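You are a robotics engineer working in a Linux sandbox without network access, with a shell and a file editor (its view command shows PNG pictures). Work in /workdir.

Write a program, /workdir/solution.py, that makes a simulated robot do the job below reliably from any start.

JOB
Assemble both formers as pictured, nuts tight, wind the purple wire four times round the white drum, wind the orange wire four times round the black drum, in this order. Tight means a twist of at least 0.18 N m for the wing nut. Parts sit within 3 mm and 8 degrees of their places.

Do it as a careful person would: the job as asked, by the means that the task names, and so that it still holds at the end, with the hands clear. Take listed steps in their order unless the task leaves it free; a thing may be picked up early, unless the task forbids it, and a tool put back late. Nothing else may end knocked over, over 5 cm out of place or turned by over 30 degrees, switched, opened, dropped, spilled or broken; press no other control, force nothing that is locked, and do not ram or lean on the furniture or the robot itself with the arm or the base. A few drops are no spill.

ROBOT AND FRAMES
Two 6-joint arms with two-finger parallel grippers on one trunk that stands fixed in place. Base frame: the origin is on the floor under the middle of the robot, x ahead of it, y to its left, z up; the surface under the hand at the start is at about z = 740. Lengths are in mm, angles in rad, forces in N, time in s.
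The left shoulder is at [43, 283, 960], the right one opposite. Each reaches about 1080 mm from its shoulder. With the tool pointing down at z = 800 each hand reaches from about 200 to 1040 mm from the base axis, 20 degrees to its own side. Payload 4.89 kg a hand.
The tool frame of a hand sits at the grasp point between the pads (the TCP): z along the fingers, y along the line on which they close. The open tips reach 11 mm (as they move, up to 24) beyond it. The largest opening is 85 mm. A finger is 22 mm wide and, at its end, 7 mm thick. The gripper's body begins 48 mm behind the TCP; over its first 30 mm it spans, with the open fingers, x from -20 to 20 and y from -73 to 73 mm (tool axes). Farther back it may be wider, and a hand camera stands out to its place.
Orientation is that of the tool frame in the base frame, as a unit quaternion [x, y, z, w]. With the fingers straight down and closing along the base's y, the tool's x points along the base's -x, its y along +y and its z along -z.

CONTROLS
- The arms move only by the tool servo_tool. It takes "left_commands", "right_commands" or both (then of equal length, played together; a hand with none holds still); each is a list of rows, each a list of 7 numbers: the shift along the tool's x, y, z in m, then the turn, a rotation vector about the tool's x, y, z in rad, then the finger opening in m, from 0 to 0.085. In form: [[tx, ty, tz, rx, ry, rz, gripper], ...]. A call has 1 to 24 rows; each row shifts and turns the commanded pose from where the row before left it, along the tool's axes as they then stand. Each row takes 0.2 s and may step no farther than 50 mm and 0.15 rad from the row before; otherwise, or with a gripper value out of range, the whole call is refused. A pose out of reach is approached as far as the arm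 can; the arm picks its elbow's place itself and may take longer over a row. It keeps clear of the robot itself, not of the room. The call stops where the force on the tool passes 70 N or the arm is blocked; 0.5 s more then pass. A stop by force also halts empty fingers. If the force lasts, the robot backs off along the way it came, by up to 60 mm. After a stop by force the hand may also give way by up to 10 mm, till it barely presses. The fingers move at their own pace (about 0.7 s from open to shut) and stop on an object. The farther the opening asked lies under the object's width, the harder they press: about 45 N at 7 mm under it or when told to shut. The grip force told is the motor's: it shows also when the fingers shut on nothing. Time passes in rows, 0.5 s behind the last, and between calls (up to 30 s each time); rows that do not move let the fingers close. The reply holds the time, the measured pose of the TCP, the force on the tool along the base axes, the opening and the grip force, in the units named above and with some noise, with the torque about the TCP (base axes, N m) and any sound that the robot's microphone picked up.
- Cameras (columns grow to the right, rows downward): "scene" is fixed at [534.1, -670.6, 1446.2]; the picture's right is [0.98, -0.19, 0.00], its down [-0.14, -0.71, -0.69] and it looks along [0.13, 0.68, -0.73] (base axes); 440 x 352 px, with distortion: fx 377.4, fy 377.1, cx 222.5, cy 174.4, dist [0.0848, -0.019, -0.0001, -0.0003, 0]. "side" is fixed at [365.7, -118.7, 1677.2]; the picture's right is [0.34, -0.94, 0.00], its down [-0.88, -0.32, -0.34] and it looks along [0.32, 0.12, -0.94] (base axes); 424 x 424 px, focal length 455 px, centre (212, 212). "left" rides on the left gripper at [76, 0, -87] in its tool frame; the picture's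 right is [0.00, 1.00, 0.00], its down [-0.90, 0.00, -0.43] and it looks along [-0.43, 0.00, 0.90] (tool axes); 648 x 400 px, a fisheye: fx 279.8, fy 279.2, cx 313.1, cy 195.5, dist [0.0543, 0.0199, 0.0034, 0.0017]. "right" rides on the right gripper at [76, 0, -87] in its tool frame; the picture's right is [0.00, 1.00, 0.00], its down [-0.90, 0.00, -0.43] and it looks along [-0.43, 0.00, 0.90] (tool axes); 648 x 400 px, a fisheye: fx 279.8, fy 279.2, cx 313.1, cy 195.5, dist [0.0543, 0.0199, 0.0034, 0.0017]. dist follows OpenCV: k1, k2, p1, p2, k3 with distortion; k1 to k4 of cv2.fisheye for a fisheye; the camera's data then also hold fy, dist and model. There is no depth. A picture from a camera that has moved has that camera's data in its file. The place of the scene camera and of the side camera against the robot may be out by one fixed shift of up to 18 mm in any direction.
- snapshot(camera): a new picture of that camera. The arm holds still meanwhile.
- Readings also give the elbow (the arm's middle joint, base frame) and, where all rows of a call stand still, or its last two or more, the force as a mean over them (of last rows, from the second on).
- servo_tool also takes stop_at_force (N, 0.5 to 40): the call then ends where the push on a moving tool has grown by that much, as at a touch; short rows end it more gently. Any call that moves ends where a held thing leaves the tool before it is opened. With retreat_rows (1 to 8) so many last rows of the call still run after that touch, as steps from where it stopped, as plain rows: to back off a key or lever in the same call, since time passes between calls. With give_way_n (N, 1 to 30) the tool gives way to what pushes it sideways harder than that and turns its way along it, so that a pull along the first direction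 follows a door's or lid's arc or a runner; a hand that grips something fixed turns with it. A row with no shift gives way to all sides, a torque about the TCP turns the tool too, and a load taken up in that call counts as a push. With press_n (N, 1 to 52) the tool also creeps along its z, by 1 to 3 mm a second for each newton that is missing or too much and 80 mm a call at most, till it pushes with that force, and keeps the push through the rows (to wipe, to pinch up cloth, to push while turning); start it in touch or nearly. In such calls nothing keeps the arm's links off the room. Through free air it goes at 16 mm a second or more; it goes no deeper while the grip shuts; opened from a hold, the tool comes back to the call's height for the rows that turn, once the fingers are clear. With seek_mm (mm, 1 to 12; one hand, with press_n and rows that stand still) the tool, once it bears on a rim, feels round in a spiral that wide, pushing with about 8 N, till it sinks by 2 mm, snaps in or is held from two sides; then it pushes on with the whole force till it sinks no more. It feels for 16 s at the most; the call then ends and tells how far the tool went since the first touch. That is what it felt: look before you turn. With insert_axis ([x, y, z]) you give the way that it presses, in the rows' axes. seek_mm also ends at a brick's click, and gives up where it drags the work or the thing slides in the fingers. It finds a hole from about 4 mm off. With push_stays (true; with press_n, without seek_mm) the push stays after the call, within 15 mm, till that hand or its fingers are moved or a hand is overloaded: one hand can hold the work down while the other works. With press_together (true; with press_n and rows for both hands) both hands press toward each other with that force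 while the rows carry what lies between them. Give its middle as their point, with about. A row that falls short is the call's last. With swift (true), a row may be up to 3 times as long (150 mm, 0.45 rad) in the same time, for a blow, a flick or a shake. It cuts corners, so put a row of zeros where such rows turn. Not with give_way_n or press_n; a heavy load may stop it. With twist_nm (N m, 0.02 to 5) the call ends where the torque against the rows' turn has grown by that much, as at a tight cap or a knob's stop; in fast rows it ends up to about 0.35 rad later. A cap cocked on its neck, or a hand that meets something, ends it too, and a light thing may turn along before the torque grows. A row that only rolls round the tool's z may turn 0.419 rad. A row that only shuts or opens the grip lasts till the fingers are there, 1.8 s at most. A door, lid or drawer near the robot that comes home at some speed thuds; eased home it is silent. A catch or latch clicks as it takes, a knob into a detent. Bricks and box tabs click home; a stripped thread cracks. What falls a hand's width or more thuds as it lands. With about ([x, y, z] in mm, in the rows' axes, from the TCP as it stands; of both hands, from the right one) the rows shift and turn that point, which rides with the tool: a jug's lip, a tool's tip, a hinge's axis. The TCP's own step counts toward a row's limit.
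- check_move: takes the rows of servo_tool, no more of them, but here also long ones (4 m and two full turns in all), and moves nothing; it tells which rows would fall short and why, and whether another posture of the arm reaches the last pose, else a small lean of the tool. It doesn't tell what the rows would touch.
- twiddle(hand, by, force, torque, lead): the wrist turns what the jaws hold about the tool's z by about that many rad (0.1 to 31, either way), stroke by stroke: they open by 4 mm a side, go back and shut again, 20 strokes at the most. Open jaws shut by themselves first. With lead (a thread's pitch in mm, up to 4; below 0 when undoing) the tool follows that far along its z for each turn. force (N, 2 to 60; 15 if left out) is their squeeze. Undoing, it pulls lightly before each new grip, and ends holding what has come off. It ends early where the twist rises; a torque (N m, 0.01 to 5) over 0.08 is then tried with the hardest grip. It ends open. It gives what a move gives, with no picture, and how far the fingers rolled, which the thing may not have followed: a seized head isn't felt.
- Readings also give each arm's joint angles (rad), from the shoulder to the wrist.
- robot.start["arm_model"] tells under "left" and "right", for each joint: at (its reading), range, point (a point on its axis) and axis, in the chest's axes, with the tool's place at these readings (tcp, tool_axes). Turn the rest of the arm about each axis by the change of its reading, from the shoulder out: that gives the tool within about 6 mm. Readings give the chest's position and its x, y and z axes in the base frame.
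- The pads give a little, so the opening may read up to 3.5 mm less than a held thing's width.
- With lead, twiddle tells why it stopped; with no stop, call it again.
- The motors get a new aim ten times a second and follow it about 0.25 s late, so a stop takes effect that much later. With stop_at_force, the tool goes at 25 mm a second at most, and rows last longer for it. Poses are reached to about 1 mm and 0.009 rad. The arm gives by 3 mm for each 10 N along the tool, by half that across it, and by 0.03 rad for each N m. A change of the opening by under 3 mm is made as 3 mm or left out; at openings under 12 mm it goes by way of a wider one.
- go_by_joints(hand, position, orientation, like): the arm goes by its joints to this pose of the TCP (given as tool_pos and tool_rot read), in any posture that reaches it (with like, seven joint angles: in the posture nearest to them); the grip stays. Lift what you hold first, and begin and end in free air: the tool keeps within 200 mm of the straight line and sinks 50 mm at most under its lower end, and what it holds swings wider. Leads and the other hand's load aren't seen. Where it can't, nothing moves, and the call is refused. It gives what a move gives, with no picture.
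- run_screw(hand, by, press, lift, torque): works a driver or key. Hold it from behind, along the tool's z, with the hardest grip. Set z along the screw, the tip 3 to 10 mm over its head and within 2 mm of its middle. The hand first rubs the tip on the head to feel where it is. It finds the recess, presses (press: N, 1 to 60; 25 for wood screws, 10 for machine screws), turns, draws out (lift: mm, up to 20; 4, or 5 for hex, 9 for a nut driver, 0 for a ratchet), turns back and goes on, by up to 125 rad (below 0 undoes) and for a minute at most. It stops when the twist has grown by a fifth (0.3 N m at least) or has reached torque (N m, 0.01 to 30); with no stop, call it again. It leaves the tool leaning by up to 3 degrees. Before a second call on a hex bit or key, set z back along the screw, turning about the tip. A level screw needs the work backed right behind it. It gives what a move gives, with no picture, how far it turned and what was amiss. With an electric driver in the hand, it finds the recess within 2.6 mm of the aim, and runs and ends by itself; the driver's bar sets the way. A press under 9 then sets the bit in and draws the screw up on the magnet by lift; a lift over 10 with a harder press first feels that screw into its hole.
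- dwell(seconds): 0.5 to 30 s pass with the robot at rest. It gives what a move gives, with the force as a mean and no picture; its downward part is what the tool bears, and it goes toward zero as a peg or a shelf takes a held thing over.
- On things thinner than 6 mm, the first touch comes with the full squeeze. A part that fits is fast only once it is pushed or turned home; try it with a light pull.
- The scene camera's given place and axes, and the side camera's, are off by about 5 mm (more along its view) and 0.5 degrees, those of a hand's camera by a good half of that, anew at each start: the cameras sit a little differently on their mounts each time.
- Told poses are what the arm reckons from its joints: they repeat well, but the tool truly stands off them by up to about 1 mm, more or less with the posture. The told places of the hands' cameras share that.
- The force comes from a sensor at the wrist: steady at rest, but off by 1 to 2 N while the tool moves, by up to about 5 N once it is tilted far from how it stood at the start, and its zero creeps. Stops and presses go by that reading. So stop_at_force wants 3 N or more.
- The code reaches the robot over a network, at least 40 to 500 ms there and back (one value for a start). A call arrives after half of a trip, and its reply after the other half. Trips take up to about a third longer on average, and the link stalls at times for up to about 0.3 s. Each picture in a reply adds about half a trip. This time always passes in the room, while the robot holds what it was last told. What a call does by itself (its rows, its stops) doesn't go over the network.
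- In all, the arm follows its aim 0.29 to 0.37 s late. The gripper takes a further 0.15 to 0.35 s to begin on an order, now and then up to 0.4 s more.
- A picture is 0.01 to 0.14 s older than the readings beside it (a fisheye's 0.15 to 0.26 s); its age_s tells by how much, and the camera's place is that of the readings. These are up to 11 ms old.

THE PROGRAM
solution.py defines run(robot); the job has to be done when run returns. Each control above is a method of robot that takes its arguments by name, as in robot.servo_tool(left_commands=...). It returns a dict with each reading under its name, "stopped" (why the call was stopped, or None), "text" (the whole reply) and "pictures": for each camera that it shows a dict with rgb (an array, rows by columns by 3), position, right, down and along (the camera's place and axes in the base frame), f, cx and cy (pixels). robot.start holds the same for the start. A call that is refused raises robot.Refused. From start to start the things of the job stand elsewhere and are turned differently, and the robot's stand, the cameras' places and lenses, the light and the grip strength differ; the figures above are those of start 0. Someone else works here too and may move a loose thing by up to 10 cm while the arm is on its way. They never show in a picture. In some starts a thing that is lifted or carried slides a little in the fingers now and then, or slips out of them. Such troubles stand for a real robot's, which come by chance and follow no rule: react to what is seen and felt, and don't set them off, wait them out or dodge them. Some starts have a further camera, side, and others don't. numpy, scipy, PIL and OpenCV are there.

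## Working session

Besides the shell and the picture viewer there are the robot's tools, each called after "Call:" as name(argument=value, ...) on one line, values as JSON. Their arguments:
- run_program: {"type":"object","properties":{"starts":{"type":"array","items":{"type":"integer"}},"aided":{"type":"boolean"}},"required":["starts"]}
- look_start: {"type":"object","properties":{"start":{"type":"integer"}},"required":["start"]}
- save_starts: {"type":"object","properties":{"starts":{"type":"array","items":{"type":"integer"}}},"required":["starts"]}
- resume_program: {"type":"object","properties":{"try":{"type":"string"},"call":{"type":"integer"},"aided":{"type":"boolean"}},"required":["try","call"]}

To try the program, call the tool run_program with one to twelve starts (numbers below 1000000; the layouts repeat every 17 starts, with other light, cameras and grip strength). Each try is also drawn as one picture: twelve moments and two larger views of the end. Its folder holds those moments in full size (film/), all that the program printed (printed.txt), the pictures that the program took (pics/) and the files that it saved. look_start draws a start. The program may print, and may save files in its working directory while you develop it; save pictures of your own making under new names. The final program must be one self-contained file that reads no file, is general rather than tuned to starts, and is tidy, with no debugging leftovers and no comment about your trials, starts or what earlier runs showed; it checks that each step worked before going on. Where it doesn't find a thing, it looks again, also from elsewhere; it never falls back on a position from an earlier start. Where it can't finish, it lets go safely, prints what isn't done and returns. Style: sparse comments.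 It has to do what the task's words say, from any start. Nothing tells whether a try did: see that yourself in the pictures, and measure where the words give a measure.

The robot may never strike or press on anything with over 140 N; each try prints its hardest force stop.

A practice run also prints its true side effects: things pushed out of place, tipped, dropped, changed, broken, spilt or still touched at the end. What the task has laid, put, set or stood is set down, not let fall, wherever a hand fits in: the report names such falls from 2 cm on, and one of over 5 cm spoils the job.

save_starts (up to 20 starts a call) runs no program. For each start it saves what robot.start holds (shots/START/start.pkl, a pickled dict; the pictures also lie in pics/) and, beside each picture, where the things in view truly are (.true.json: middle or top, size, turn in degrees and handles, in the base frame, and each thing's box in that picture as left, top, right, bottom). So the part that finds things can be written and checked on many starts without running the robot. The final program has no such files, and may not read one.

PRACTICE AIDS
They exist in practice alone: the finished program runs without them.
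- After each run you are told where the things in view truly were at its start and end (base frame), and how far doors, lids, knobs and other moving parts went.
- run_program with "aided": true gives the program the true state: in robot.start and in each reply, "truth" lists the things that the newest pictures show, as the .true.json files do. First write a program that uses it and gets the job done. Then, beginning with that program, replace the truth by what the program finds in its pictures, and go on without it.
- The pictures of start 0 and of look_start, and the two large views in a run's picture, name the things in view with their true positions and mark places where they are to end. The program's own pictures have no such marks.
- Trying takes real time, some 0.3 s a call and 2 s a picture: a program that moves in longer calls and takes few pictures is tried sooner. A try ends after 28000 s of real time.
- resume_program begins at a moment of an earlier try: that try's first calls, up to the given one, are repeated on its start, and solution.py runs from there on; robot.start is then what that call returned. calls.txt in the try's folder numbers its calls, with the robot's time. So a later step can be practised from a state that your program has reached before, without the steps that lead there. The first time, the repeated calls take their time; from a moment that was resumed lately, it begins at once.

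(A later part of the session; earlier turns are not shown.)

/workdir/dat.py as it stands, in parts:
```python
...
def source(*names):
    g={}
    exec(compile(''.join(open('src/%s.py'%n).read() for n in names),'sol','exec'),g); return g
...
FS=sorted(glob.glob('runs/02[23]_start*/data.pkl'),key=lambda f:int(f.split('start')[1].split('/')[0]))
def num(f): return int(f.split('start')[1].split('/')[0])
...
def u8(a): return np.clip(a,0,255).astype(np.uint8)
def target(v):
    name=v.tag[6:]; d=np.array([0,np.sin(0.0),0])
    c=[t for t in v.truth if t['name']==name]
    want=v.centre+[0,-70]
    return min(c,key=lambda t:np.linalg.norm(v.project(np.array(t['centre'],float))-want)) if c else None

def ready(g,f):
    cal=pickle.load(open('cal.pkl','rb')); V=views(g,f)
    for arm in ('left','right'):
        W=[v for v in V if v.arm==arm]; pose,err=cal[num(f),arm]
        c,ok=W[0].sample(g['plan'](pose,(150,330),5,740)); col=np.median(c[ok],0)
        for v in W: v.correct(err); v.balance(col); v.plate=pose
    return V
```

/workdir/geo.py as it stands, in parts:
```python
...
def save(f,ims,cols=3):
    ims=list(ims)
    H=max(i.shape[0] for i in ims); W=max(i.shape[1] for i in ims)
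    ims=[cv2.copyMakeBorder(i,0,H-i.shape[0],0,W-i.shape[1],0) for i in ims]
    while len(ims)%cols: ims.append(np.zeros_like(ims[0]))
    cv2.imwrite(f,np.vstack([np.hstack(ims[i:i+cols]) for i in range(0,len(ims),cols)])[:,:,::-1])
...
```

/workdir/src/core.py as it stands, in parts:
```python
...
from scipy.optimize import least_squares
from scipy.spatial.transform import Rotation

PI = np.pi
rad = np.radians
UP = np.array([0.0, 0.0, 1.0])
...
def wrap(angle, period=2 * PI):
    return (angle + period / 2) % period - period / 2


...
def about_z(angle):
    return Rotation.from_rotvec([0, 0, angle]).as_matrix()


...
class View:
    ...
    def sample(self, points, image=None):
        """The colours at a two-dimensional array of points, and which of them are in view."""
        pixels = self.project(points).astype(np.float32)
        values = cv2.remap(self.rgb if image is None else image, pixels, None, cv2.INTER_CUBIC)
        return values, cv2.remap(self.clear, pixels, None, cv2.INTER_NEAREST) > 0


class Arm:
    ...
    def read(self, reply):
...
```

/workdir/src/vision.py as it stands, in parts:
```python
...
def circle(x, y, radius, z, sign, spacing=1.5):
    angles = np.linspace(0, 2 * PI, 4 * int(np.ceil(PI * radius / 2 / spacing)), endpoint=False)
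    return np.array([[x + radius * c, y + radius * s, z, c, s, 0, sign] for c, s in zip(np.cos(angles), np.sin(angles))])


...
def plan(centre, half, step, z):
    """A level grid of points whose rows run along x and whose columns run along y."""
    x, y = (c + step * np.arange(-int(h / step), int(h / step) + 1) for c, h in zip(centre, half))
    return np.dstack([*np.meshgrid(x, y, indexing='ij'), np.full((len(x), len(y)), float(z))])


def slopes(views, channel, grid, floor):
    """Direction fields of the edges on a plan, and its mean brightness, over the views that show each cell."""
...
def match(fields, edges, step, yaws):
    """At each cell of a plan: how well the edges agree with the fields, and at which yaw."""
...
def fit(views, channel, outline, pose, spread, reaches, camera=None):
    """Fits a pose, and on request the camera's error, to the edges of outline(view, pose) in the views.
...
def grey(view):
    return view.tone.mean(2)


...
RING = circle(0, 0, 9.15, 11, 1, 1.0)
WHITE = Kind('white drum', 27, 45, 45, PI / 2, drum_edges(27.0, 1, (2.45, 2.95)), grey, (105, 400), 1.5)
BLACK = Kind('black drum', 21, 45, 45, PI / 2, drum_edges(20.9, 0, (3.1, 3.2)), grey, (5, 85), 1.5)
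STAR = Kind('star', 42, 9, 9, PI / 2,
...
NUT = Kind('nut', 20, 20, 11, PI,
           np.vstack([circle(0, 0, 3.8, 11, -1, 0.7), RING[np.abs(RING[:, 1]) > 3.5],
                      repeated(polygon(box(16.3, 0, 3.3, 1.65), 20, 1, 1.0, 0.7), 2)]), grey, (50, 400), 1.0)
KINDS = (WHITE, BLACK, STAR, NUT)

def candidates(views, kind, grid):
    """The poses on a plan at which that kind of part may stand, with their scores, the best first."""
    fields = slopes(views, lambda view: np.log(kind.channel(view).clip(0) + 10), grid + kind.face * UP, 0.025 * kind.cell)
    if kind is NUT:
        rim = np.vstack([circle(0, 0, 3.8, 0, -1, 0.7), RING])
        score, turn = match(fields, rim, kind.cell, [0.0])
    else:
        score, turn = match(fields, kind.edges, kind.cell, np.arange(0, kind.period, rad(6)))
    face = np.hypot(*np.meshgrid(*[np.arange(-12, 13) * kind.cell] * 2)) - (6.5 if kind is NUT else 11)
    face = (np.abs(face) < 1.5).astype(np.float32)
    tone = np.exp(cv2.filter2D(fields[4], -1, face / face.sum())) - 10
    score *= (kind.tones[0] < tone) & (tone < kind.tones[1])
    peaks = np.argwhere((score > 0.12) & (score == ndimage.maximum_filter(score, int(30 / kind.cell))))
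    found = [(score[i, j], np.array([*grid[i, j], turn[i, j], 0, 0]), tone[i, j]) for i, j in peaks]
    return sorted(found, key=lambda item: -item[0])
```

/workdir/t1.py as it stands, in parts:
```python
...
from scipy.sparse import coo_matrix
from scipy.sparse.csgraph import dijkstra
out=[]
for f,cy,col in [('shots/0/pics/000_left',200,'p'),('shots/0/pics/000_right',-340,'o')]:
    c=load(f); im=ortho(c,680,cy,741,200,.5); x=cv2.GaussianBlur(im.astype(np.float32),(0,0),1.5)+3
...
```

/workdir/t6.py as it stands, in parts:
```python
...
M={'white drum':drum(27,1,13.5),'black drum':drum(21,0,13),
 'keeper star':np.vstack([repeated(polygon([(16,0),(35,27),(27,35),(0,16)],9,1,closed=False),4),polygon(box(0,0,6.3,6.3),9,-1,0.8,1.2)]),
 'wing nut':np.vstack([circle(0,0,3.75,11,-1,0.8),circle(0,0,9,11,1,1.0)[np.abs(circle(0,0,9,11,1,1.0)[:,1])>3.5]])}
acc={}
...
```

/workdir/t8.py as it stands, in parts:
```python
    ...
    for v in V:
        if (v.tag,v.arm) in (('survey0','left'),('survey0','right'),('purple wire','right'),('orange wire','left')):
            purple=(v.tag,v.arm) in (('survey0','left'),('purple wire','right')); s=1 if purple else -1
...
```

View /workdir/v/a.png

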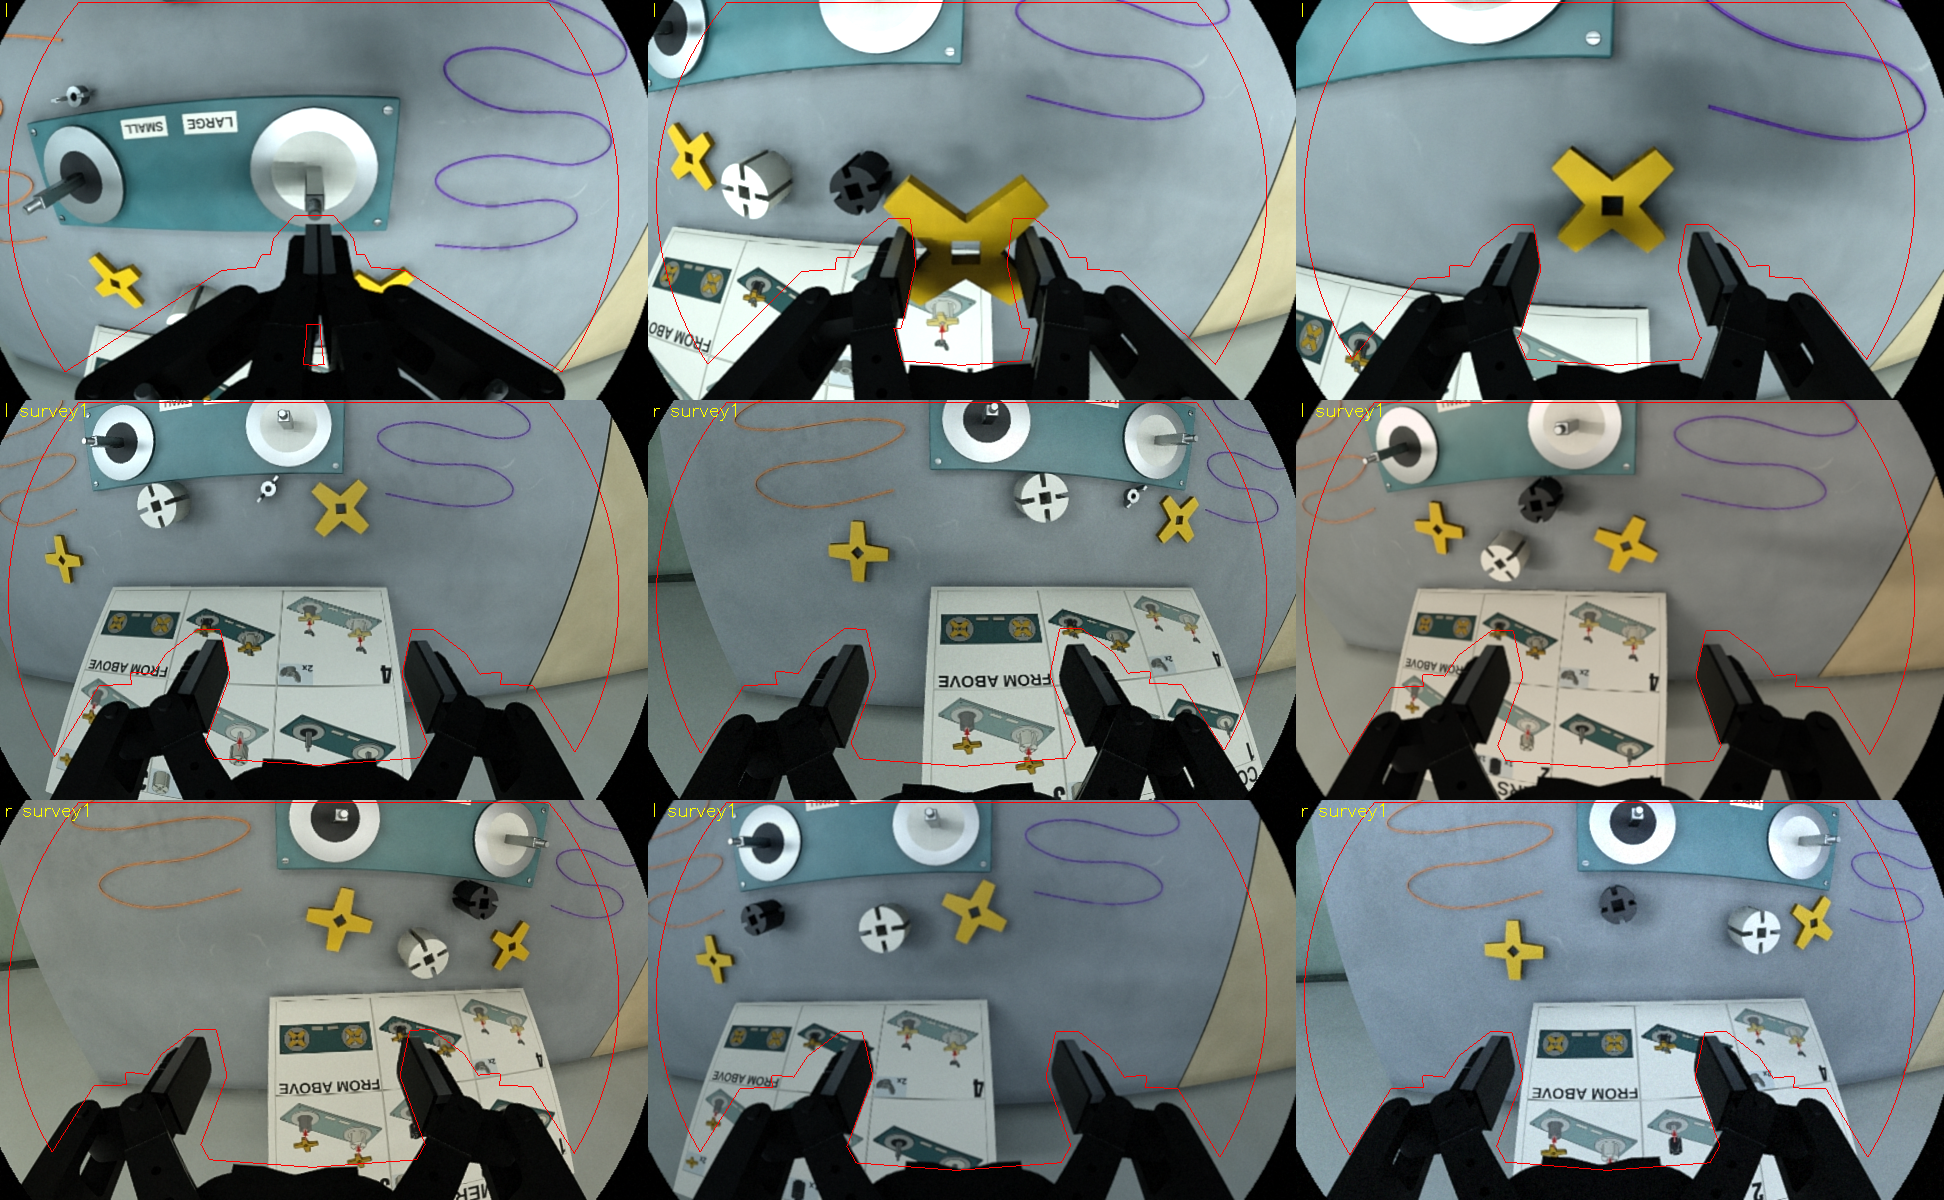

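```bash
cd /workdir && python - <<'EOF'
s=open('src/vision.py').read()
a=s.index('def candidates(')
s=s[:a]+'''def refine(views, kind, pose, reaches=(3.0, 1.5, 1.0), spread=(5, 5, 0, 0.15, 0, 0)):
    """The fitted pose of a part, and the share of its edges that the views confirm."""
    return fit(views, kind.channel, lambda view, _: kind.edges, pose, np.array(spread, float), reaches)[:2]


def wing_yaw(views, pose):
    """The direction of a nut's wings, and how much their tips outshine what lies beside them."""
    yaws = np.arange(0, PI, rad(2))
    spots = np.array([(s * x, y, 20.0) for y in (0, -3.6, 3.6) for s in (-1, 1) for x in (14.5, 16.5, 18.5)])
    grid = np.array([pose[:3] + spots @ about_z(yaw).T for yaw in yaws])
    contrast = []
    for view in views:
        values, seen = view.sample(grid, grey(view))
        if seen.mean() > 0.9 and np.linalg.norm(view.place - pose[:3]) < 450:
            values = np.log(values.clip(0) + 10).reshape(-1, 3, 2, 3).mean(3)
            contrast.append((values[:, 0] - values[:, 1:].max(1)).mean(1))
    contrast = np.mean(contrast, 0) if contrast else 0 * yaws
    return yaws[contrast.argmax()], contrast.max()


def find_parts(views, kind, grid):
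    """The poses at which parts of a kind stand on a plan, the surest first."""
    fields = slopes(views, lambda view: np.log(kind.channel(view).clip(0) + 10), grid + kind.face * UP, 0.025 * kind.cell)
    if kind is NUT:
        score, turn = match(fields, np.vstack([circle(0, 0, 3.8, 0, -1, 0.7), RING]), kind.cell, [0.0])
    else:
        score, turn = match(fields, kind.edges, kind.cell, np.arange(0, kind.period, rad(6)))
    face = np.hypot(*np.meshgrid(*[np.arange(-12, 13) * kind.cell] * 2)) - (6.5 if kind is NUT else 11)
    face = (np.abs(face) < 1.5).astype(np.float32)
    tone = np.exp(cv2.filter2D(fields[4], -1, face / face.sum())) - 10
    score *= (kind.tones[0] < tone) & (tone < kind.tones[1])
    peaks = np.argwhere((score > 0.38) & (score == ndimage.maximum_filter(score, int(30 / kind.cell))))
    poses = []
    for cell in sorted(map(tuple, peaks), key=lambda c: -score[c])[:8]:
        pose, wings = np.array([*grid[cell], turn[cell], 0, 0]), 1.0
        if kind is NUT:
            pose[3], wings = wing_yaw(views, pose)
        near = [view for view in views if view.sample(pose[None, None, :3] + kind.face * UP)[1].all()]
        if near:
            pose, share = refine(near, kind, pose)
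            poses.append((pose, score[cell], wings, share))
    return poses


def find_leaflet(views, plate):
    """The x of the leaflet's foot and its span in y, or None."""
    grid = plan(plate[:2] + [270, 0], (190, 480), 3.0, plate[2])
    paper = cv2.morphologyEx((slopes(views, grey, grid, 1)[4] > 122).astype(np.uint8), cv2.MORPH_OPEN, np.ones((1, 50)))
    points = grid[paper > 0]
    return (points[:, 0].min(), points[:, 1].min(), points[:, 1].max()) if len(points) else None


def wire_ridges(view, colour, grid):
    """How strongly each cell of a plan shows a thin line of that colour, and which cells are in view."""
    values, seen = view.sample(grid, np.log(view.tone + 10) @ np.array(colour, np.float32))
    ground = cv2.morphologyEx(cv2.GaussianBlur(values, (0, 0), 1.5), cv2.MORPH_OPEN, np.ones((11, 11)))
    return cv2.GaussianBlur(values - ground, (0, 0), 1.0) * seen, seen


def wire_ends(view, colour, grid):
    """The wire's middle line from each end that is in view, as points 2 mm apart."""
    ridges, seen = wire_ridges(view, colour, grid)
    inside = ndimage.binary_erosion(seen, iterations=8)
    labels = ndimage.label(ridges > 0.07, np.ones((3, 3)))[0]
    lines = []
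    for label in np.flatnonzero(np.bincount(labels.ravel())[1:] > 250) + 1:
        cells = (labels == label) & (ridges > 0.35 * np.percentile(ridges[labels == label], 90))
        points, weights = grid[cells], ridges[cells]
        tree = cKDTree(points)
        links = tree.sparse_distance_matrix(tree, 3.0).tocsr()
        way = dijkstra(links, indices=weights.argmax())
        for _ in range(2):
            end = np.where(np.isfinite(way), way, -1).argmax()
            way = dijkstra(links, indices=end)
            linked = np.isfinite(way)
            bins = (way[linked] / 2).astype(int)
            if bins.max() > 45 and linked.sum() < 18 * bins.max() and inside[cells][end]:
                mass = np.bincount(bins, weights[linked])
                line = np.array([np.bincount(bins, (weights * c)[linked]) for c in points.T]).T[mass > 0]
                lines.append(line / mass[mass > 0, None])
    return lines


PURPLE, ORANGE = (0.4, -1.0, 0.6), (1.0, -0.35, -0.65)
'''
open('src/vision.py','w').write(s)
s=open('src/core.py').read()
s=s.replace("from scipy.spatial.transform","from scipy.sparse.csgraph import dijkstra\nfrom scipy.spatial import cKDTree\nfrom scipy.spatial.transform")
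open('src/core.py','w').write(s)
EOF
cat > t7.py <<'EOF'
from dat import *
import time
g=source('core','vision'); globals().update({k:v for k,v in g.items() if not k.startswith('__')})
TN={'white drum':'white drum','black drum':'black drum','star':'keeper star','nut':'wing nut'}
ims=[]; LAY={}
for f in FS:
    V=ready(g,f); W=[v for v in V if v.tag.startswith(('survey','calib'))]
    T={}
    for v in V:
        for t in v.truth:
            if 'wire' not in t['name']: T[t['name'],tuple(t['centre'][:2])]=t
    pl=W[0].plate; t0=time.time(); line='%d'%num(f)
    def rep(kind,C):
        o=''
        for p,s,w,q in C:
            d=[(np.linalg.norm(np.array(c)-p[:2]),t) for (n,c),t in T.items() if n==TN[kind.name]]; d=min(d,key=lambda x:x[0])
            o+=' [%.2f %sq%.2f %s]'%(s,'w%.2f '%w if kind is NUT else '',q,'%.1f %.0f'%(d[0],np.degrees(wrap(p[3]-rad(d[1]['yaw']),kind.period))) if d[0]<4 else 'FALSE %d,%d'%tuple(p[:2]-pl[:2]))
        return o
    for kind in KINDS:
        line+=' '+kind.name[:5]+rep(kind,find_parts(W,kind,plan(pl[:2]+[40,0],(250,480),kind.cell,740)))
    lf=find_leaflet(W,pl); LAY[num(f)%17]=(pl,lf,list(T.values()))
    print(line,'%.1fs'%(time.time()-t0),np.round(np.array(lf)-pl[[0,1,1]]))
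    line='     close'
    for v in V:
        if v.tag.startswith('part1') and ('nut' in v.tag or 'black' in v.tag):
            t=target(v); kind=NUT if 'nut' in v.tag else BLACK
            line+=' |'+rep(kind,find_parts([v],kind,plan(t['centre'],(120,120),kind.cell,740)))
    print(line)
    line='     wire'
    for v in V:
        if v.tag in('purple wire','orange wire') or v.tag=='survey0':
            s=1 if (v.tag,v.arm) in (('survey0','left'),) or v.tag=='purple wire' else -1
            L=wire_ends(v,PURPLE if s>0 else ORANGE,plan(pl[:2]+[-30,s*220],(200,260),1.0,741))
            line+=' |'+' '.join('%d:%.1f,%.1f'%(len(l),*(l[0]-pl[:3])[:2]) for l in L)
    print(line)
pickle.dump(LAY,open('layouts.pkl','wb'))
v=[v for v in V if v.tag=='survey1'][0]
for k in (20,30,40,50):
    G=plan((0,pl[1]),(130,260),1.0,0); d=G[...,0]+110; G[...,0]=lf[0]+d*np.sin(rad(k)); G[...,2]=740+d*np.cos(rad(k)); ims.append(u8(v.sample(G)[0])[::-1,::-1])
save('v/a.png',ims,2)
EOF
python t7.py
```

```text
17 white [0.82 q0.94 0.7 -1] black [0.60 q0.87 1.7 -0] star [0.78 q1.00 0.5 -0] [0.77 q0.97 1.5 -1] nut [0.87 w0.48 q0.94 0.6 -0] [0.76 w0.30 q0.85 1.3 0] [0.51 w-0.00 q0.34 FALSE -40,15] [0.47 w-0.01 q0.30 FALSE -40,-15] [0.44 w-0.01 q0.30 FALSE -40,-42] 10.0s [ 240. -240.  225.]
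     close | [0.63 q0.94 2.0 -0] | [0.91 w0.69 q1.00 1.6 0] [0.63 w0.61 q0.96 1.0 -0] [0.63 w0.23 q0.51 FALSE -40,15] [0.55 w0.00 q0.41 FALSE -40,-14] [0.51 w0.15 q0.55 FALSE -41,-44] [0.49 w0.12 q0.53 FALSE -40,35] | [0.92 w0.67 q1.00 0.3 -0] [0.60 w0.24 q0.51 FALSE -40,11] [0.53 w0.15 q0.48 FALSE -41,-16] [0.52 w0.00 q0.75 0.8 46] [0.46 w0.23 q0.44 FALSE -41,-48]
     wire |717:81.2,231.6 717:-130.0,110.8 |141:-129.6,111.6 |154:-124.6,-110.6 97:82.3,-222.6 |715:79.3,-221.6 715:-126.3,-110.7 |322:-130.9,109.8 278:80.2,230.7 |488:-126.6,-110.6
18 white [0.87 q0.87 1.7 -0] black [0.64 q0.76 1.7 0] star [0.78 q0.92 1.8 0] [0.75 q0.90 2.8 -0] nut [0.84 w0.40 q0.82 1.8 0] [0.80 w0.32 q0.72 1.4 -1] [0.53 w-0.02 q0.32 FALSE -39,15] [0.48 w-0.00 q0.29 FALSE -39,-15] [0.41 w-0.01 q0.26 FALSE -40,-43] [0.39 w-0.02 q0.27 FALSE -39,36] 10.0s [ 225. -198.  285.]
     close | [0.58 q0.91 2.0 -0] | [0.90 w0.74 q1.00 1.6 0] [0.47 w0.26 q0.44 FALSE -39,15] | [0.93 w0.82 q1.00 2.2 -1] [0.60 w0.00 q0.35 FALSE -39,13] [0.53 w0.20 q0.41 FALSE -39,-15] [0.47 w0.22 q0.40 FALSE -39,-46]
     wire |718:80.2,230.6 718:-130.0,109.8 |146:-129.9,109.8 |155:-125.4,-110.6 78:83.2,-221.7 |715:81.2,-219.7 715:-124.3,-109.6 |210:-128.6,111.6 281:83.0,231.8 |492:-124.6,-110.6
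19 white [0.77 q0.56 1.6 -0] black [0.57 q0.73 2.0 -0] star [0.78 q0.85 0.9 -0] [0.72 q0.95 1.1 -1] nut [0.75 w0.43 q0.68 0.4 -0] [0.61 w0.26 q0.55 0.8 0] [0.48 w-0.00 q0.32 FALSE -40,14] [0.43 w-0.01 q0.27 FALSE -39,-15] [0.39 w-0.01 q0.30 FALSE -40,-44] 9.4s [ 258. -213.  234.]
     close | [0.64 q0.95 1.4 0] | [0.91 w0.75 q1.00 0.8 -0] [0.90 w0.54 q1.00 0.3 -0] [0.58 w0.18 q0.45 FALSE -40,14] [0.53 w0.21 q0.51 FALSE -40,-15] [0.46 w0.31 q0.44 FALSE -40,-46] | [0.90 w0.53 q0.99 0.9 -1] [0.83 w0.74 q0.98 0.6 -1] [0.60 w0.20 q0.46 FALSE -41,13] [0.55 w0.15 q0.53 FALSE -41,-17] [0.47 w0.31 q0.42 FALSE -41,-44]
     wire |664:-130.5,109.6 664:89.7,334.7 |509:-131.2,109.7 |301:-126.3,-111.7 106:81.3,-222.7 |641:-126.2,-109.7 |197:-129.6,112.6 285:80.3,232.6 |152:-125.0,-112.8
20 white [0.80 q0.91 0.7 -1] black [0.57 q0.80 0.2 -0] star [0.76 q0.94 0.9 -0] [0.72 q0.84 0.8 -1] nut [0.80 w0.29 q0.83 0.8 -0] [0.78 w0.30 q0.76 0.9 -0] [0.46 w-0.01 q0.29 FALSE -40,15] [0.42 w-0.00 q0.28 FALSE -40,-15] [0.39 w-0.00 q0.25 FALSE -40,-42] 11.5s [ 264. -216.   81.]
     close | [0.58 q0.87 0.2 -0] | [0.89 w0.57 q1.00 1.0 -0] [0.60 w0.14 q0.47 FALSE -41,12] [0.54 w0.18 q0.49 FALSE -41,-15] [0.47 w0.18 q0.42 FALSE -41,-45] [0.44 w0.18 q0.45 FALSE -41,43] | [0.90 w0.61 q1.00 1.2 -1]
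     wire |717:81.0,230.8 717:-130.0,110.8 |149:-130.6,110.6 |162:-127.0,-110.8 314:80.2,-224.7 |711:80.5,-221.6 711:-126.2,-109.7 |188:-131.2,110.7 88:-55.6,299.4 290:78.3,231.7 |152:-126.3,-111.6
21 white [0.85 q0.76 1.2 -0] black [0.62 q0.67 0.5 1] star [0.76 q0.75 1.5 -0] [0.74 q0.74 1.6 0] nut [0.83 w0.42 q0.68 1.0 -0] [0.79 w0.37 q0.74 0.5 0] [0.51 w-0.01 q0.29 FALSE -39,15] [0.47 w-0.01 q0.30 FALSE -39,-15] [0.42 w-0.00 q0.28 FALSE -39,-43] 9.5s [ 249. -240.  231.]
     close | [0.68 q0.96 0.6 0] | [0.92 w0.66 q1.00 0.5 0] [0.91 w0.74 q1.00 1.1 -0] [0.62 w0.25 q0.53 FALSE -40,16] [0.50 w0.14 q0.56 FALSE -40,-12] [0.50 w0.12 q0.40 FALSE -40,37] | [0.91 w0.70 q1.00 0.3 0] [0.90 w0.62 q1.00 1.2 0] [0.61 w0.30 q0.47 FALSE -42,16] [0.55 w0.18 q0.48 FALSE -41,-13] [0.52 w0.15 q0.44 FALSE -42,35] [0.50 w0.18 q0.51 FALSE -42,-44]
     wire |628:-130.2,109.7 54:80.3,233.6 |146:-129.6,111.6 |184:-125.6,-110.6 90:-59.0,-137.5 301:80.2,-220.7 |695:-125.2,-109.7 |322:-129.4,110.6 96:84.2,229.7 |492:-124.6,-111.6 85:155.5,-177.4 85:129.5,-195.5
22 white [0.86 q0.97 0.7 0] black [0.66 q0.94 0.8 -0] star [0.78 q0.97 0.8 -0] [0.77 q0.97 0.9 -0] nut [0.88 w0.59 q0.94 0.8 -1] [0.82 w0.36 q0.88 0.5 0] [0.53 w-0.01 q0.30 FALSE -40,15] [0.49 w-0.01 q0.32 FALSE -39,-15] [0.43 w-0.01 q0.28 FALSE -40,-43] [0.41 w-0.00 q0.28 FALSE -40,36] 11.5s [ 240. -246.  237.]
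     close | [0.90 w0.67 q1.00 0.8 -0] | [0.61 q0.92 0.9 -1] [0.43 q0.32 FALSE -13,-109] | [0.88 w0.83 q1.00 0.9 -1] [0.60 w0.31 q0.53 FALSE -40,12] [0.54 w0.26 q0.52 FALSE -41,-15] [0.51 w0.30 q0.42 FALSE -40,33] [0.47 w0.26 q0.46 FALSE -41,-47]
     wire |717:79.3,231.6 717:-130.3,110.7 |139:-129.6,110.6 |159:-126.3,-110.6 323:80.3,-220.6 |714:79.5,-221.6 714:-125.6,-110.6 53:118.5,-216.5 |324:-130.0,109.8 278:80.6,230.6 |495:-126.3,-110.7
23 white [0.84 q0.99 0.9 -0] black [0.64 q0.92 0.7 0] star [0.78 q1.00 0.7 -0] [0.76 q0.93 0.2 -0] nut [0.86 w0.47 q0.95 0.2 0] [0.85 w0.56 q0.95 0.5 0] [0.55 w-0.03 q0.33 FALSE -40,15] [0.49 w-0.01 q0.31 FALSE -40,-15] [0.43 w-0.01 q0.32 FALSE -40,-42] [0.41 w-0.01 q0.37 FALSE -40,36] 9.7s [ 240. -219.  255.]
     close | [0.66 q0.94 0.6 -0] | [0.90 w0.69 q1.00 0.6 0] [0.60 w0.25 q0.48 FALSE -40,14] [0.55 w0.22 q0.50 FALSE -40,-13] [0.48 w0.21 q0.34 FALSE -40,36] [0.47 w0.19 q0.48 FALSE -40,-44] [0.47 w0.00 q0.81 0.3 -22] | [0.87 w0.57 q1.00 0.5 0] [0.53 w0.27 q0.51 FALSE -40,-15] [0.47 w0.25 q0.46 FALSE -39,-34] [0.45 w0.65 q1.00 1.4 1]
     wire |581:-129.6,110.6 581:31.7,352.3 65:32.0,360.5 |155:-129.6,110.6 |170:-126.0,-109.8 88:82.2,-220.7 |663:-125.3,-109.6 |322:-130.0,110.8 277:81.3,231.7 |496:-126.2,-109.7
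24 white [0.80 q0.81 0.8 -0] black [0.67 q0.84 0.6 0] star [0.79 q0.96 1.2 -0] [0.78 q0.94 0.6 1] nut [0.88 w0.59 q0.93 0.5 0] [0.82 w0.41 q0.90 0.7 -0] [0.52 w-0.01 q0.33 FALSE -40,15] [0.49 w-0.01 q0.34 FALSE -40,-15] [0.43 w-0.01 q0.30 FALSE -40,-43] [0.39 w-0.01 q0.28 FALSE -40,35] 11.3s [ 237. -237.  219.]
     close | [0.65 q0.95 0.6 0] | [0.91 w1.06 q1.00 0.3 1] [0.91 w0.69 q1.00 0.7 0] [0.57 w0.27 q0.46 FALSE -41,13] [0.53 w0.23 q0.43 FALSE -41,-14] [0.46 w0.22 q0.34 FALSE -41,-43] | [0.91 w0.72 q1.00 0.9 -0] [0.90 w0.81 q0.99 0.4 0] [0.60 w0.20 q0.39 FALSE -41,15] [0.53 w0.27 q0.46 FALSE -41,-14] [0.49 w0.24 q0.37 FALSE -41,35] [0.47 w0.24 q0.47 FALSE -41,-45]
     wire |719:-130.2,109.7 719:81.2,230.7 |139:-129.6,110.6 |164:-125.4,-110.6 330:82.5,-221.6 50:137.5,-223.5 |714:80.5,-222.6 714:-125.3,-110.6 |315:-130.3,110.7 91:80.3,231.7 |484:-126.4,-110.6 68:127.3,-174.3 68:162.3,-215.7
25 white [0.80 q0.71 1.1 -0] black [0.61 q0.75 1.2 -0] star [0.75 q0.71 2.4 0] [0.71 q0.76 2.9 -1] nut [0.80 w0.34 q0.78 0.9 -0] [0.61 w0.06 q0.51 1.8 0] [0.48 w-0.01 q0.33 FALSE -40,15] [0.42 w-0.00 q0.26 FALSE -39,-16] [0.39 w-0.01 q0.28 FALSE -40,-43] 11.1s [ 243. -117.  372.]
     close | [0.89 w0.64 q1.00 1.2 0] [0.63 w0.23 q0.47 FALSE -41,15] [0.52 w0.29 q0.49 FALSE -41,-13] [0.50 w0.28 q0.40 FALSE -41,35] [0.48 w0.21 q0.56 FALSE -41,-44] | [0.57 q0.86 1.7 -0] [0.39 q0.31 FALSE -10,-115] | [0.83 w0.27 q0.88 1.8 -0]
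     wire |671:-131.2,109.7 |505:-130.2,111.7 |301:-126.6,-110.6 107:79.2,-219.7 |640:-126.2,-109.7 |204:-131.3,110.7 284:79.3,229.6 |154:-125.6,-112.6
26 white [0.84 q0.87 1.3 -1] black [0.57 q0.77 1.3 -1] star [0.76 q0.93 0.7 -1] [0.76 q0.84 1.4 0] nut [0.81 w0.30 q0.80 1.5 0] [0.76 w0.22 q0.73 1.0 -0] [0.51 w-0.01 q0.30 FALSE -40,15] [0.47 w-0.01 q0.31 FALSE -40,-15] [0.42 w-0.02 q0.28 FALSE -40,-43] [0.40 w0.00 q0.34 FALSE -39,35] 11.5s [ 252. -258.  177.]
     close | [0.66 q0.97 1.6 1] | [0.90 w0.67 q1.00 1.2 0] [0.88 w0.69 q0.97 0.3 -0] [0.61 w0.16 q0.51 FALSE -40,14] [0.55 w0.18 q0.49 FALSE -40,-14] [0.50 w0.19 q0.55 FALSE -40,-44] [0.47 w0.22 q0.45 FALSE -40,35] | [0.92 w0.70 q1.00 0.3 -1] [0.88 w0.00 q0.65 1.0 83] [0.39 w0.00 q0.30 FALSE -73,-123]
     wire |580:-129.3,110.7 580:33.7,345.3 47:34.0,360.5 |143:-129.6,110.6 |177:-126.3,-109.7 307:81.2,-220.7 |685:-126.3,-107.7 |316:-131.2,110.7 94:79.3,228.7 |487:-126.3,-110.7
27 white [0.80 q0.94 0.4 -1] black [0.63 q0.91 1.7 -0] star [0.80 q0.98 1.0 -0] [0.78 q0.97 1.0 -0] nut [0.84 w0.47 q0.94 1.1 0] [0.78 w0.36 q0.83 0.3 0] [0.55 w-0.01 q0.32 FALSE -40,15] [0.49 w-0.01 q0.33 FALSE -39,-15] [0.43 w-0.01 q0.29 FALSE -40,-43] [0.41 w-0.01 q0.27 FALSE -39,36] 9.4s [ 240. -273.  183.]
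     close | [0.66 q0.94 1.4 0] | [0.90 w0.75 q1.00 0.4 0] [0.89 w0.52 q1.00 1.4 0] [0.59 w0.34 q0.42 FALSE -40,14] [0.53 w0.23 q0.46 FALSE -40,-13] | [0.90 w0.76 q1.00 1.2 0] [0.89 w0.39 q1.00 0.2 0] [0.58 w0.26 q0.39 FALSE -40,14] [0.52 w0.30 q0.41 FALSE -40,-13] [0.49 w0.34 q0.36 FALSE -39,36] [0.45 w0.33 q0.31 FALSE -40,-41]
     wire |718:81.0,230.8 718:-129.3,109.7 |142:-129.6,110.6 |156:-125.6,-110.6 326:81.4,-221.6 77:122.5,-29.5 |711:80.2,-221.6 711:-125.3,-109.6 |206:-129.3,110.7 280:79.3,230.6 |492:-126.3,-109.7
28 white [0.85 q0.97 0.6 -0] black [0.64 q0.88 0.6 0] star [0.78 q0.99 0.3 0] [0.75 q0.95 0.2 0] nut [0.87 w0.57 q0.90 0.5 -1] [0.85 w0.39 q0.90 0.1 -0] [0.54 w-0.01 q0.30 FALSE -40,15] [0.49 w-0.00 q0.31 FALSE -40,-15] [0.45 w-0.01 q0.30 FALSE -40,-43] [0.40 w-0.00 q0.26 FALSE -39,35] 11.3s [ 240. -285.  177.]
     close | [0.92 w0.79 q1.00 0.8 -1] [0.90 w0.70 q1.00 0.2 -0] [0.61 w0.20 q0.47 FALSE -40,14] [0.55 w0.22 q0.46 FALSE -40,-14] [0.50 w0.19 q0.44 FALSE -40,34] [0.47 w0.21 q0.37 FALSE -41,-43] | [0.61 q0.92 0.7 0] | [0.91 w0.67 q1.00 0.6 -1] [0.89 w0.63 q0.97 0.1 -0] [0.60 w0.20 q0.53 FALSE -41,12] [0.55 w0.25 q0.52 FALSE -41,-16] [0.47 w0.33 q0.46 FALSE -41,-47]
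     wire |717:81.2,230.6 717:-129.3,109.6 |150:-130.2,110.7 |162:-126.3,-110.7 312:80.6,-221.6 |718:80.2,-220.7 718:-126.3,-109.7 |188:-131.0,110.8 293:79.5,231.6 |500:-126.4,-110.7
29 white [0.80 q0.78 2.0 -0] black [0.64 q0.78 1.7 -0] star [0.76 q0.87 0.9 -0] [0.75 q0.91 1.1 0] nut [0.81 w0.34 q0.79 1.8 -0] [0.80 w0.32 q0.78 1.5 0] [0.49 w-0.01 q0.30 FALSE -40,15] [0.45 w-0.01 q0.30 FALSE -40,-15] [0.42 w-0.01 q0.29 FALSE -41,-42] 10.8s [ 240. -201.  258.]
     close | [0.67 q0.96 1.2 -1] | [0.89 w0.99 q0.97 1.2 0] [0.88 w0.73 q1.00 1.1 -0] [0.59 w0.27 q0.50 FALSE -41,14] [0.54 w0.22 q0.47 FALSE -41,-13] [0.47 w0.22 q0.52 FALSE -41,-44] | [0.89 w0.67 q1.00 0.7 0] [0.62 w0.14 q0.47 FALSE -42,14] [0.55 w0.17 q0.51 FALSE -42,-13] [0.49 w0.18 q0.37 FALSE -41,35] [0.47 w0.20 q0.42 FALSE -42,-40]
     wire |629:-130.2,109.7 51:90.8,328.4 51:81.0,230.8 |152:-131.0,110.8 |176:-127.2,-110.7 107:-59.3,-172.3 92:-54.0,10.5 92:-54.0,-170.5 306:79.6,-221.6 |693:-125.3,-109.6 |315:-131.2,111.7 93:78.3,231.6 |487:-126.6,-109.6
30 white [0.83 q0.92 0.9 -1] black [0.64 q0.85 1.0 0] star [0.76 q0.98 1.0 0] [0.76 q0.94 0.6 -1] nut [0.85 w0.39 q0.87 0.4 -0] [0.83 w0.39 q0.90 0.9 0] [0.52 w-0.01 q0.31 FALSE -40,15] [0.47 w-0.01 q0.30 FALSE -39,-14] [0.44 w-0.01 q0.31 FALSE -40,-42] [0.38 w-0.01 q0.26 FALSE -39,36] 7.1s [ 246. -135.  351.]
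     close | [0.62 q0.90 0.7 -0] | [0.91 w0.78 q1.00 0.9 -0] [0.58 w0.20 q0.37 FALSE -41,15] [0.56 w0.21 q0.37 FALSE -41,-14] [0.51 w0.24 q0.36 FALSE -40,36] | [0.90 w0.68 q1.00 1.2 0] [0.62 w0.19 q0.52 FALSE -40,12] [0.54 w0.17 q0.51 FALSE -40,-15] [0.48 w0.26 q0.42 FALSE -40,33] [0.46 w0.31 q0.34 FALSE -40,-44]
     wire |715:80.3,232.7 715:-129.5,110.6 |503:-131.0,110.8 |298:-125.6,-111.6 102:79.4,-222.6 |716:81.2,-220.7 716:-126.0,-109.8 |156:-130.6,112.6 92:81.2,231.7 |144:-125.6,-109.6
31 white [0.86 q1.00 1.0 -1] black [0.65 q0.94 0.5 -0] star [0.77 q0.99 1.1 -1] [0.74 q0.96 0.9 -0] nut [0.86 w0.38 q0.93 1.3 -0] [0.85 w0.43 q0.95 1.3 0] [0.52 w-0.01 q0.29 FALSE -40,15] [0.49 w-0.01 q0.31 FALSE -40,-15] [0.43 w-0.01 q0.30 FALSE -40,-42] [0.40 w0.00 q0.36 FALSE -40,35] 9.5s [ 243. -237.  123.]
     close | [0.65 q0.95 1.0 -0] | [0.89 w0.51 q0.99 1.1 -1] [0.89 w0.82 q1.00 1.1 -0] [0.59 w0.29 q0.42 FALSE -40,15] [0.54 w0.32 q0.49 FALSE -40,-14] [0.49 w0.32 q0.45 FALSE -40,35] [0.48 w0.40 q0.43 FALSE -41,-44] | [0.91 w0.69 q1.00 1.1 0] [0.91 w0.42 q0.98 1.0 0] [0.60 w0.20 q0.49 FALSE -40,11] [0.54 w0.25 q0.48 FALSE -40,-16] [0.49 w0.26 q0.43 FALSE -40,-47] [0.44 w0.00 q0.33 FALSE -39,33]
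     wire |624:-129.3,110.6 75:85.2,376.4 75:80.3,231.6 |144:-130.3,110.7 |183:-126.3,-110.7 308:80.6,-221.6 |713:80.2,-221.7 713:-125.3,-110.7 |313:-129.6,109.6 86:80.3,230.6 |479:-126.2,-110.7
32 white [0.82 q0.99 1.4 -0] black [0.64 q0.91 1.3 -0] star [0.77 q0.99 1.7 -0] [0.75 q0.99 1.0 -0] nut [0.84 w0.41 q0.90 1.2 0] [0.83 w0.36 q0.86 1.3 -0] [0.51 w-0.01 q0.33 FALSE -39,15] [0.47 w-0.00 q0.31 FALSE -39,-15] [0.43 w-0.01 q0.29 FALSE -40,-43] [0.39 w-0.01 q0.28 FALSE -40,36] 9.6s [ 243. -240.  228.]
     close | [0.65 q0.96 0.8 -0] | [0.92 w0.82 q1.00 0.9 0] [0.62 w0.00 q0.42 FALSE -37,13] [0.56 w0.26 q0.43 FALSE -37,-16] [0.48 w0.38 q0.37 FALSE -38,-44] | [0.90 w0.78 q1.00 1.1 0] [0.61 w0.20 q0.44 FALSE -40,13] [0.54 w0.21 q0.51 FALSE -40,-15] [0.51 w0.25 q0.45 FALSE -40,33] [0.47 w0.34 q0.32 FALSE -40,-44]
     wire |718:81.2,230.6 718:-129.3,110.6 |151:-129.6,110.6 |161:-126.0,-109.8 219:79.3,-403.3 85:80.3,-221.6 85:89.3,-385.4 |714:80.2,-220.7 714:-124.6,-109.6 |318:-129.4,111.6 98:80.3,231.7 |487:-125.3,-110.7
```

View /workdir/v/a.png

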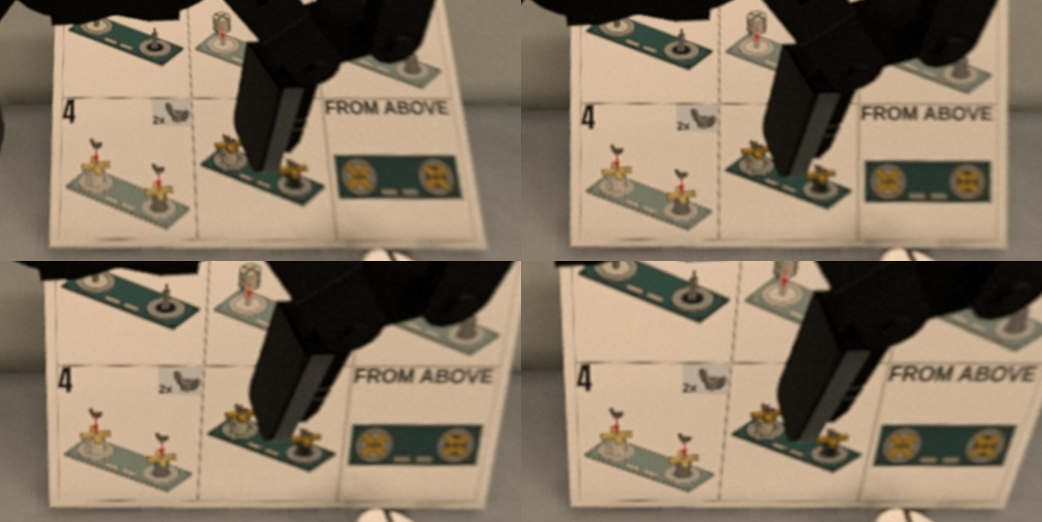

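```bash
cd /workdir && ls runs/018_start0 runs/018_start0/pics | tr '\n' ' '; for r in 018 019 021; do f=$(ls runs/${r}_start0/*.py 2>/dev/null | head -1); [ -n "$f" ] && sed -n '/^def run/,$p' $f; done; cut -c1-150 runs/018_start0/printed.txt | head -30
```

```text
runs/018_start0: calls.txt film film.png pics printed.txt solution.py  runs/018_start0/pics: 184_left.json 184_left.png 186_left.json 186_left.png 190_left.json 190_left.png 197_left.json 197_left.png 198_right.json 198_right.png 200_right.json 200_right.png 202_right.json 202_right.png 204_right.json 204_right.png 207_right.json 207_right.png 209_right.json 209_right.png 211_right.json 211_right.png 213_right.json 213_right.png 215_right.json 215_right.png 218_right.json 218_right.png 220_right.json 220_right.png 222_right.json 222_right.png 223_left.json 223_left.png def run(robot):
    b = T(robot); h='left'; o='right'; b.g[h]=0
    L=np.array([703.3,34.6]); ZF=754
    b.hold(h,50); b.go(h,b.p[h]+[0,0,40])
    G=np.array([565.3,86.4]); u=np.array([-0.149,0.989,0]); psi=np.arctan2(u[1],u[0])
    W=np.array([550,0,825.]); pw=d(-30); v=np.array([np.cos(pw),np.sin(pw),0]); Rh=tilted(pw,d(62))
    b.go(h,[450,250,950],tilted(pw,d(50)),g=30)
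    b.go(o,[*G,875],down(psi),g=20)
    b.go(o,[*G,768],g=14); b.go(o,[*G,762],step=1,stop_at_force=3); b.rep('touch',o); b.go(o,b.p[o]-[0,0,1.5]); b.hold(o,0); b.rep('grip',o)
    b.go(o,[575,40,790],down(d(60)),step=20); b.go(o,W+[0,0,23],down(pw),step=20); b.rep('shown',o)
    b.go(h,W-100*v+[0,0,10],Rh); b.snap(h); b.go(h,W-42*v+[0,0,4]); b.snap(h); b.hold(h,0); b.rep('clamp'); b.hold(o,25); b.go(o,b.p[o]+[0,0,80]); b.snap(h)
    b.go(o,[560,-300,980]); b.go(o,*look_at([560,-290,900],[700,35,790],[-1,-.3,0])); 
    r=100; z=780+24
    b.go(h,[580,0,850],down(d(-20))); b.go(h,[603,0,z]); b.rep('lift'); b.snap(h,o)
    for k in range(1,12):
        a=np.pi+np.pi/2*(k-1+np.arange(1,9)/8); a=a[a>np.pi+0.35]
        path(b,h,[[L[0]+r*np.cos(t),L[1]+r*np.sin(t),z] for t in a]); b.rep('c %.2f'%(k/4)); b.snap(o)
        if b.last['stopped'] or np.linalg.norm(b.last['left_force'][:2])>14: break
    b.snap(h)
def run(robot):
    b = T(robot); h='left'; o='right'; b.g[h]=0
    L=np.array([703.3,34.6]); ZF=754
    r=100; z=780+24
    for k in range(23,35):
        a=np.pi+np.pi/4*(k-1+np.arange(1,5)/4)
        path(b,h,[[L[0]+r*np.cos(t),L[1]+r*np.sin(t),z] for t in a]); b.rep('c %.2f'%(k/8))
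        if k%2==0: b.snap(o)
        if b.last['stopped'] or np.linalg.norm(b.last['left_force'][:2])>35: break
    b.snap(h,o)
    b.hold(h,30); b.snap(o); b.go(h,[*b.p[h][:2],900],down(0)); b.go(h,[760,35,900],g=85); b.snap(h,'right')
def run(robot):
    b = T(robot); h='left'; b.g[h]=50
    def nut():
        t=b.find(h,'wing nut',[703,35]); return t['centre'],t['yaw'],t['foot_top_z'],t['tilt']
    b.go(h,b.p[h]+[0,0,3],down(d(-100))); b.go(h,R=down(d(-20))); b.sync(h); b.go(h,[703.1,34.8,836.5],down(d(-20))); b.rep('free')
    for i in range(3): b.hold(h,50,4); b.rep('zero')
    print(b.last['text'])
    b.hold(h,0); b.rep('shut')
    b.last=robot.servo_tool(left_commands=[[0,0,0,0,0,0.04,0]]*24,twist_nm=0.3); b.rep('tight')
    for i in range(3): b.hold(h,0,4); b.rep('still')
    print(nut())
    for k in range(12):
        b.last=robot.servo_tool(left_commands=[[0,0,0,0,0,0.05,0]]*2+[[0]*7]*3); b.rep('more')
        if abs(b.last['left_ft_torque'][2])>0.9: break
    print(nut())
touch t 218.4 wall 16 [564.9, 86.6, 764.0] yaw 98.6 [0.0, 0.3, 0.6] [-0.03, -0.01, 0.0] 13.9 0.0 stopped in row 6 (right hand): the force on the tool 
grip t 221.6 wall 23 [565.0, 86.7, 763.7] yaw 98.6 [-0.3, 0.2, 3.0] [-0.08, -0.03, 0.02] 0.5 45.2  []
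shown t 226.7 wall 42 [550.1, 0.3, 847.4] yaw -29.7 [-0.2, 0.3, -0.6] [0.0, -0.01, 0.01] 0.0 45.0  []
clamp t 232.3 wall 72 [517.3, 19.2, 827.7] yaw -29.5 [0.2, -0.1, -2.0] [-0.1, -0.22, -0.05] 0.0 43.4  []
OFF [580.   0. 850.] []
lift t 245.4 wall 118 [603.0, 0.2, 803.9] yaw -20.0 [-0.3, 0.8, 0.5] [-0.11, -0.06, 0.02] 0.0 43.2  []
c 0.25 t 248.2 wall 130 [702.2, -65.1, 803.8] yaw -20.1 [0.1, 0.5, 0.3] [-0.08, -0.01, 0.02] 0.0 43.9  []
c 0.50 t 251.0 wall 140 [803.0, 35.3, 803.4] yaw -20.1 [0.4, 0.3, 0.2] [-0.05, 0.03, 0.01] 0.0 44.0  []
c 0.75 t 253.8 wall 151 [702.8, 135.4, 803.3] yaw -20.0 [0.9, 0.6, -0.4] [-0.1, 0.11, 0.02] 0.0 43.4  []
c 1.00 t 256.6 wall 161 [602.9, 34.7, 803.4] yaw -20.1 [0.8, 1.1, -0.4] [-0.17, 0.11, -0.01] 0.0 43.6  []
c 1.25 t 259.3 wall 173 [703.2, -65.0, 803.6] yaw -20.0 [0.3, 1.3, 0.0] [-0.16, 0.04, 0.02] 0.0 43.4  []
c 1.50 t 262.1 wall 184 [803.3, 35.2, 802.9] yaw -20.0 [0.7, 0.9, -0.1] [-0.15, 0.1, 0.01] 0.0 43.7  []
c 1.75 t 264.8 wall 195 [702.5, 134.3, 803.5] yaw -20.0 [0.0, -2.0, 0.0] [-0.13, -0.13, 0.0] 0.0 44.2  []
c 2.00 t 267.6 wall 208 [605.3, 36.5, 803.9] yaw -19.8 [6.4, 3.4, -0.9] [-0.15, -0.08, 0.04] 0.0 43.7  []
c 2.25 t 270.4 wall 223 [701.4, -61.1, 802.2] yaw -19.8 [-4.0, 9.3, 0.1] [0.07, -0.04, 0.12] 0.0 44.5  []
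c 2.50 t 273.1 wall 236 [800.0, 33.4, 801.5] yaw -20.1 [-7.2, -0.8, -0.9] [-0.15, 0.05, 0.0] 0.0 43.9  []
c 2.75 t 275.8 wall 249 [702.8, 133.7, 803.3] yaw -20.2 [1.2, -3.8, 0.1] [-0.08, -0.02, 0.0] 0.0 44.2  []
```

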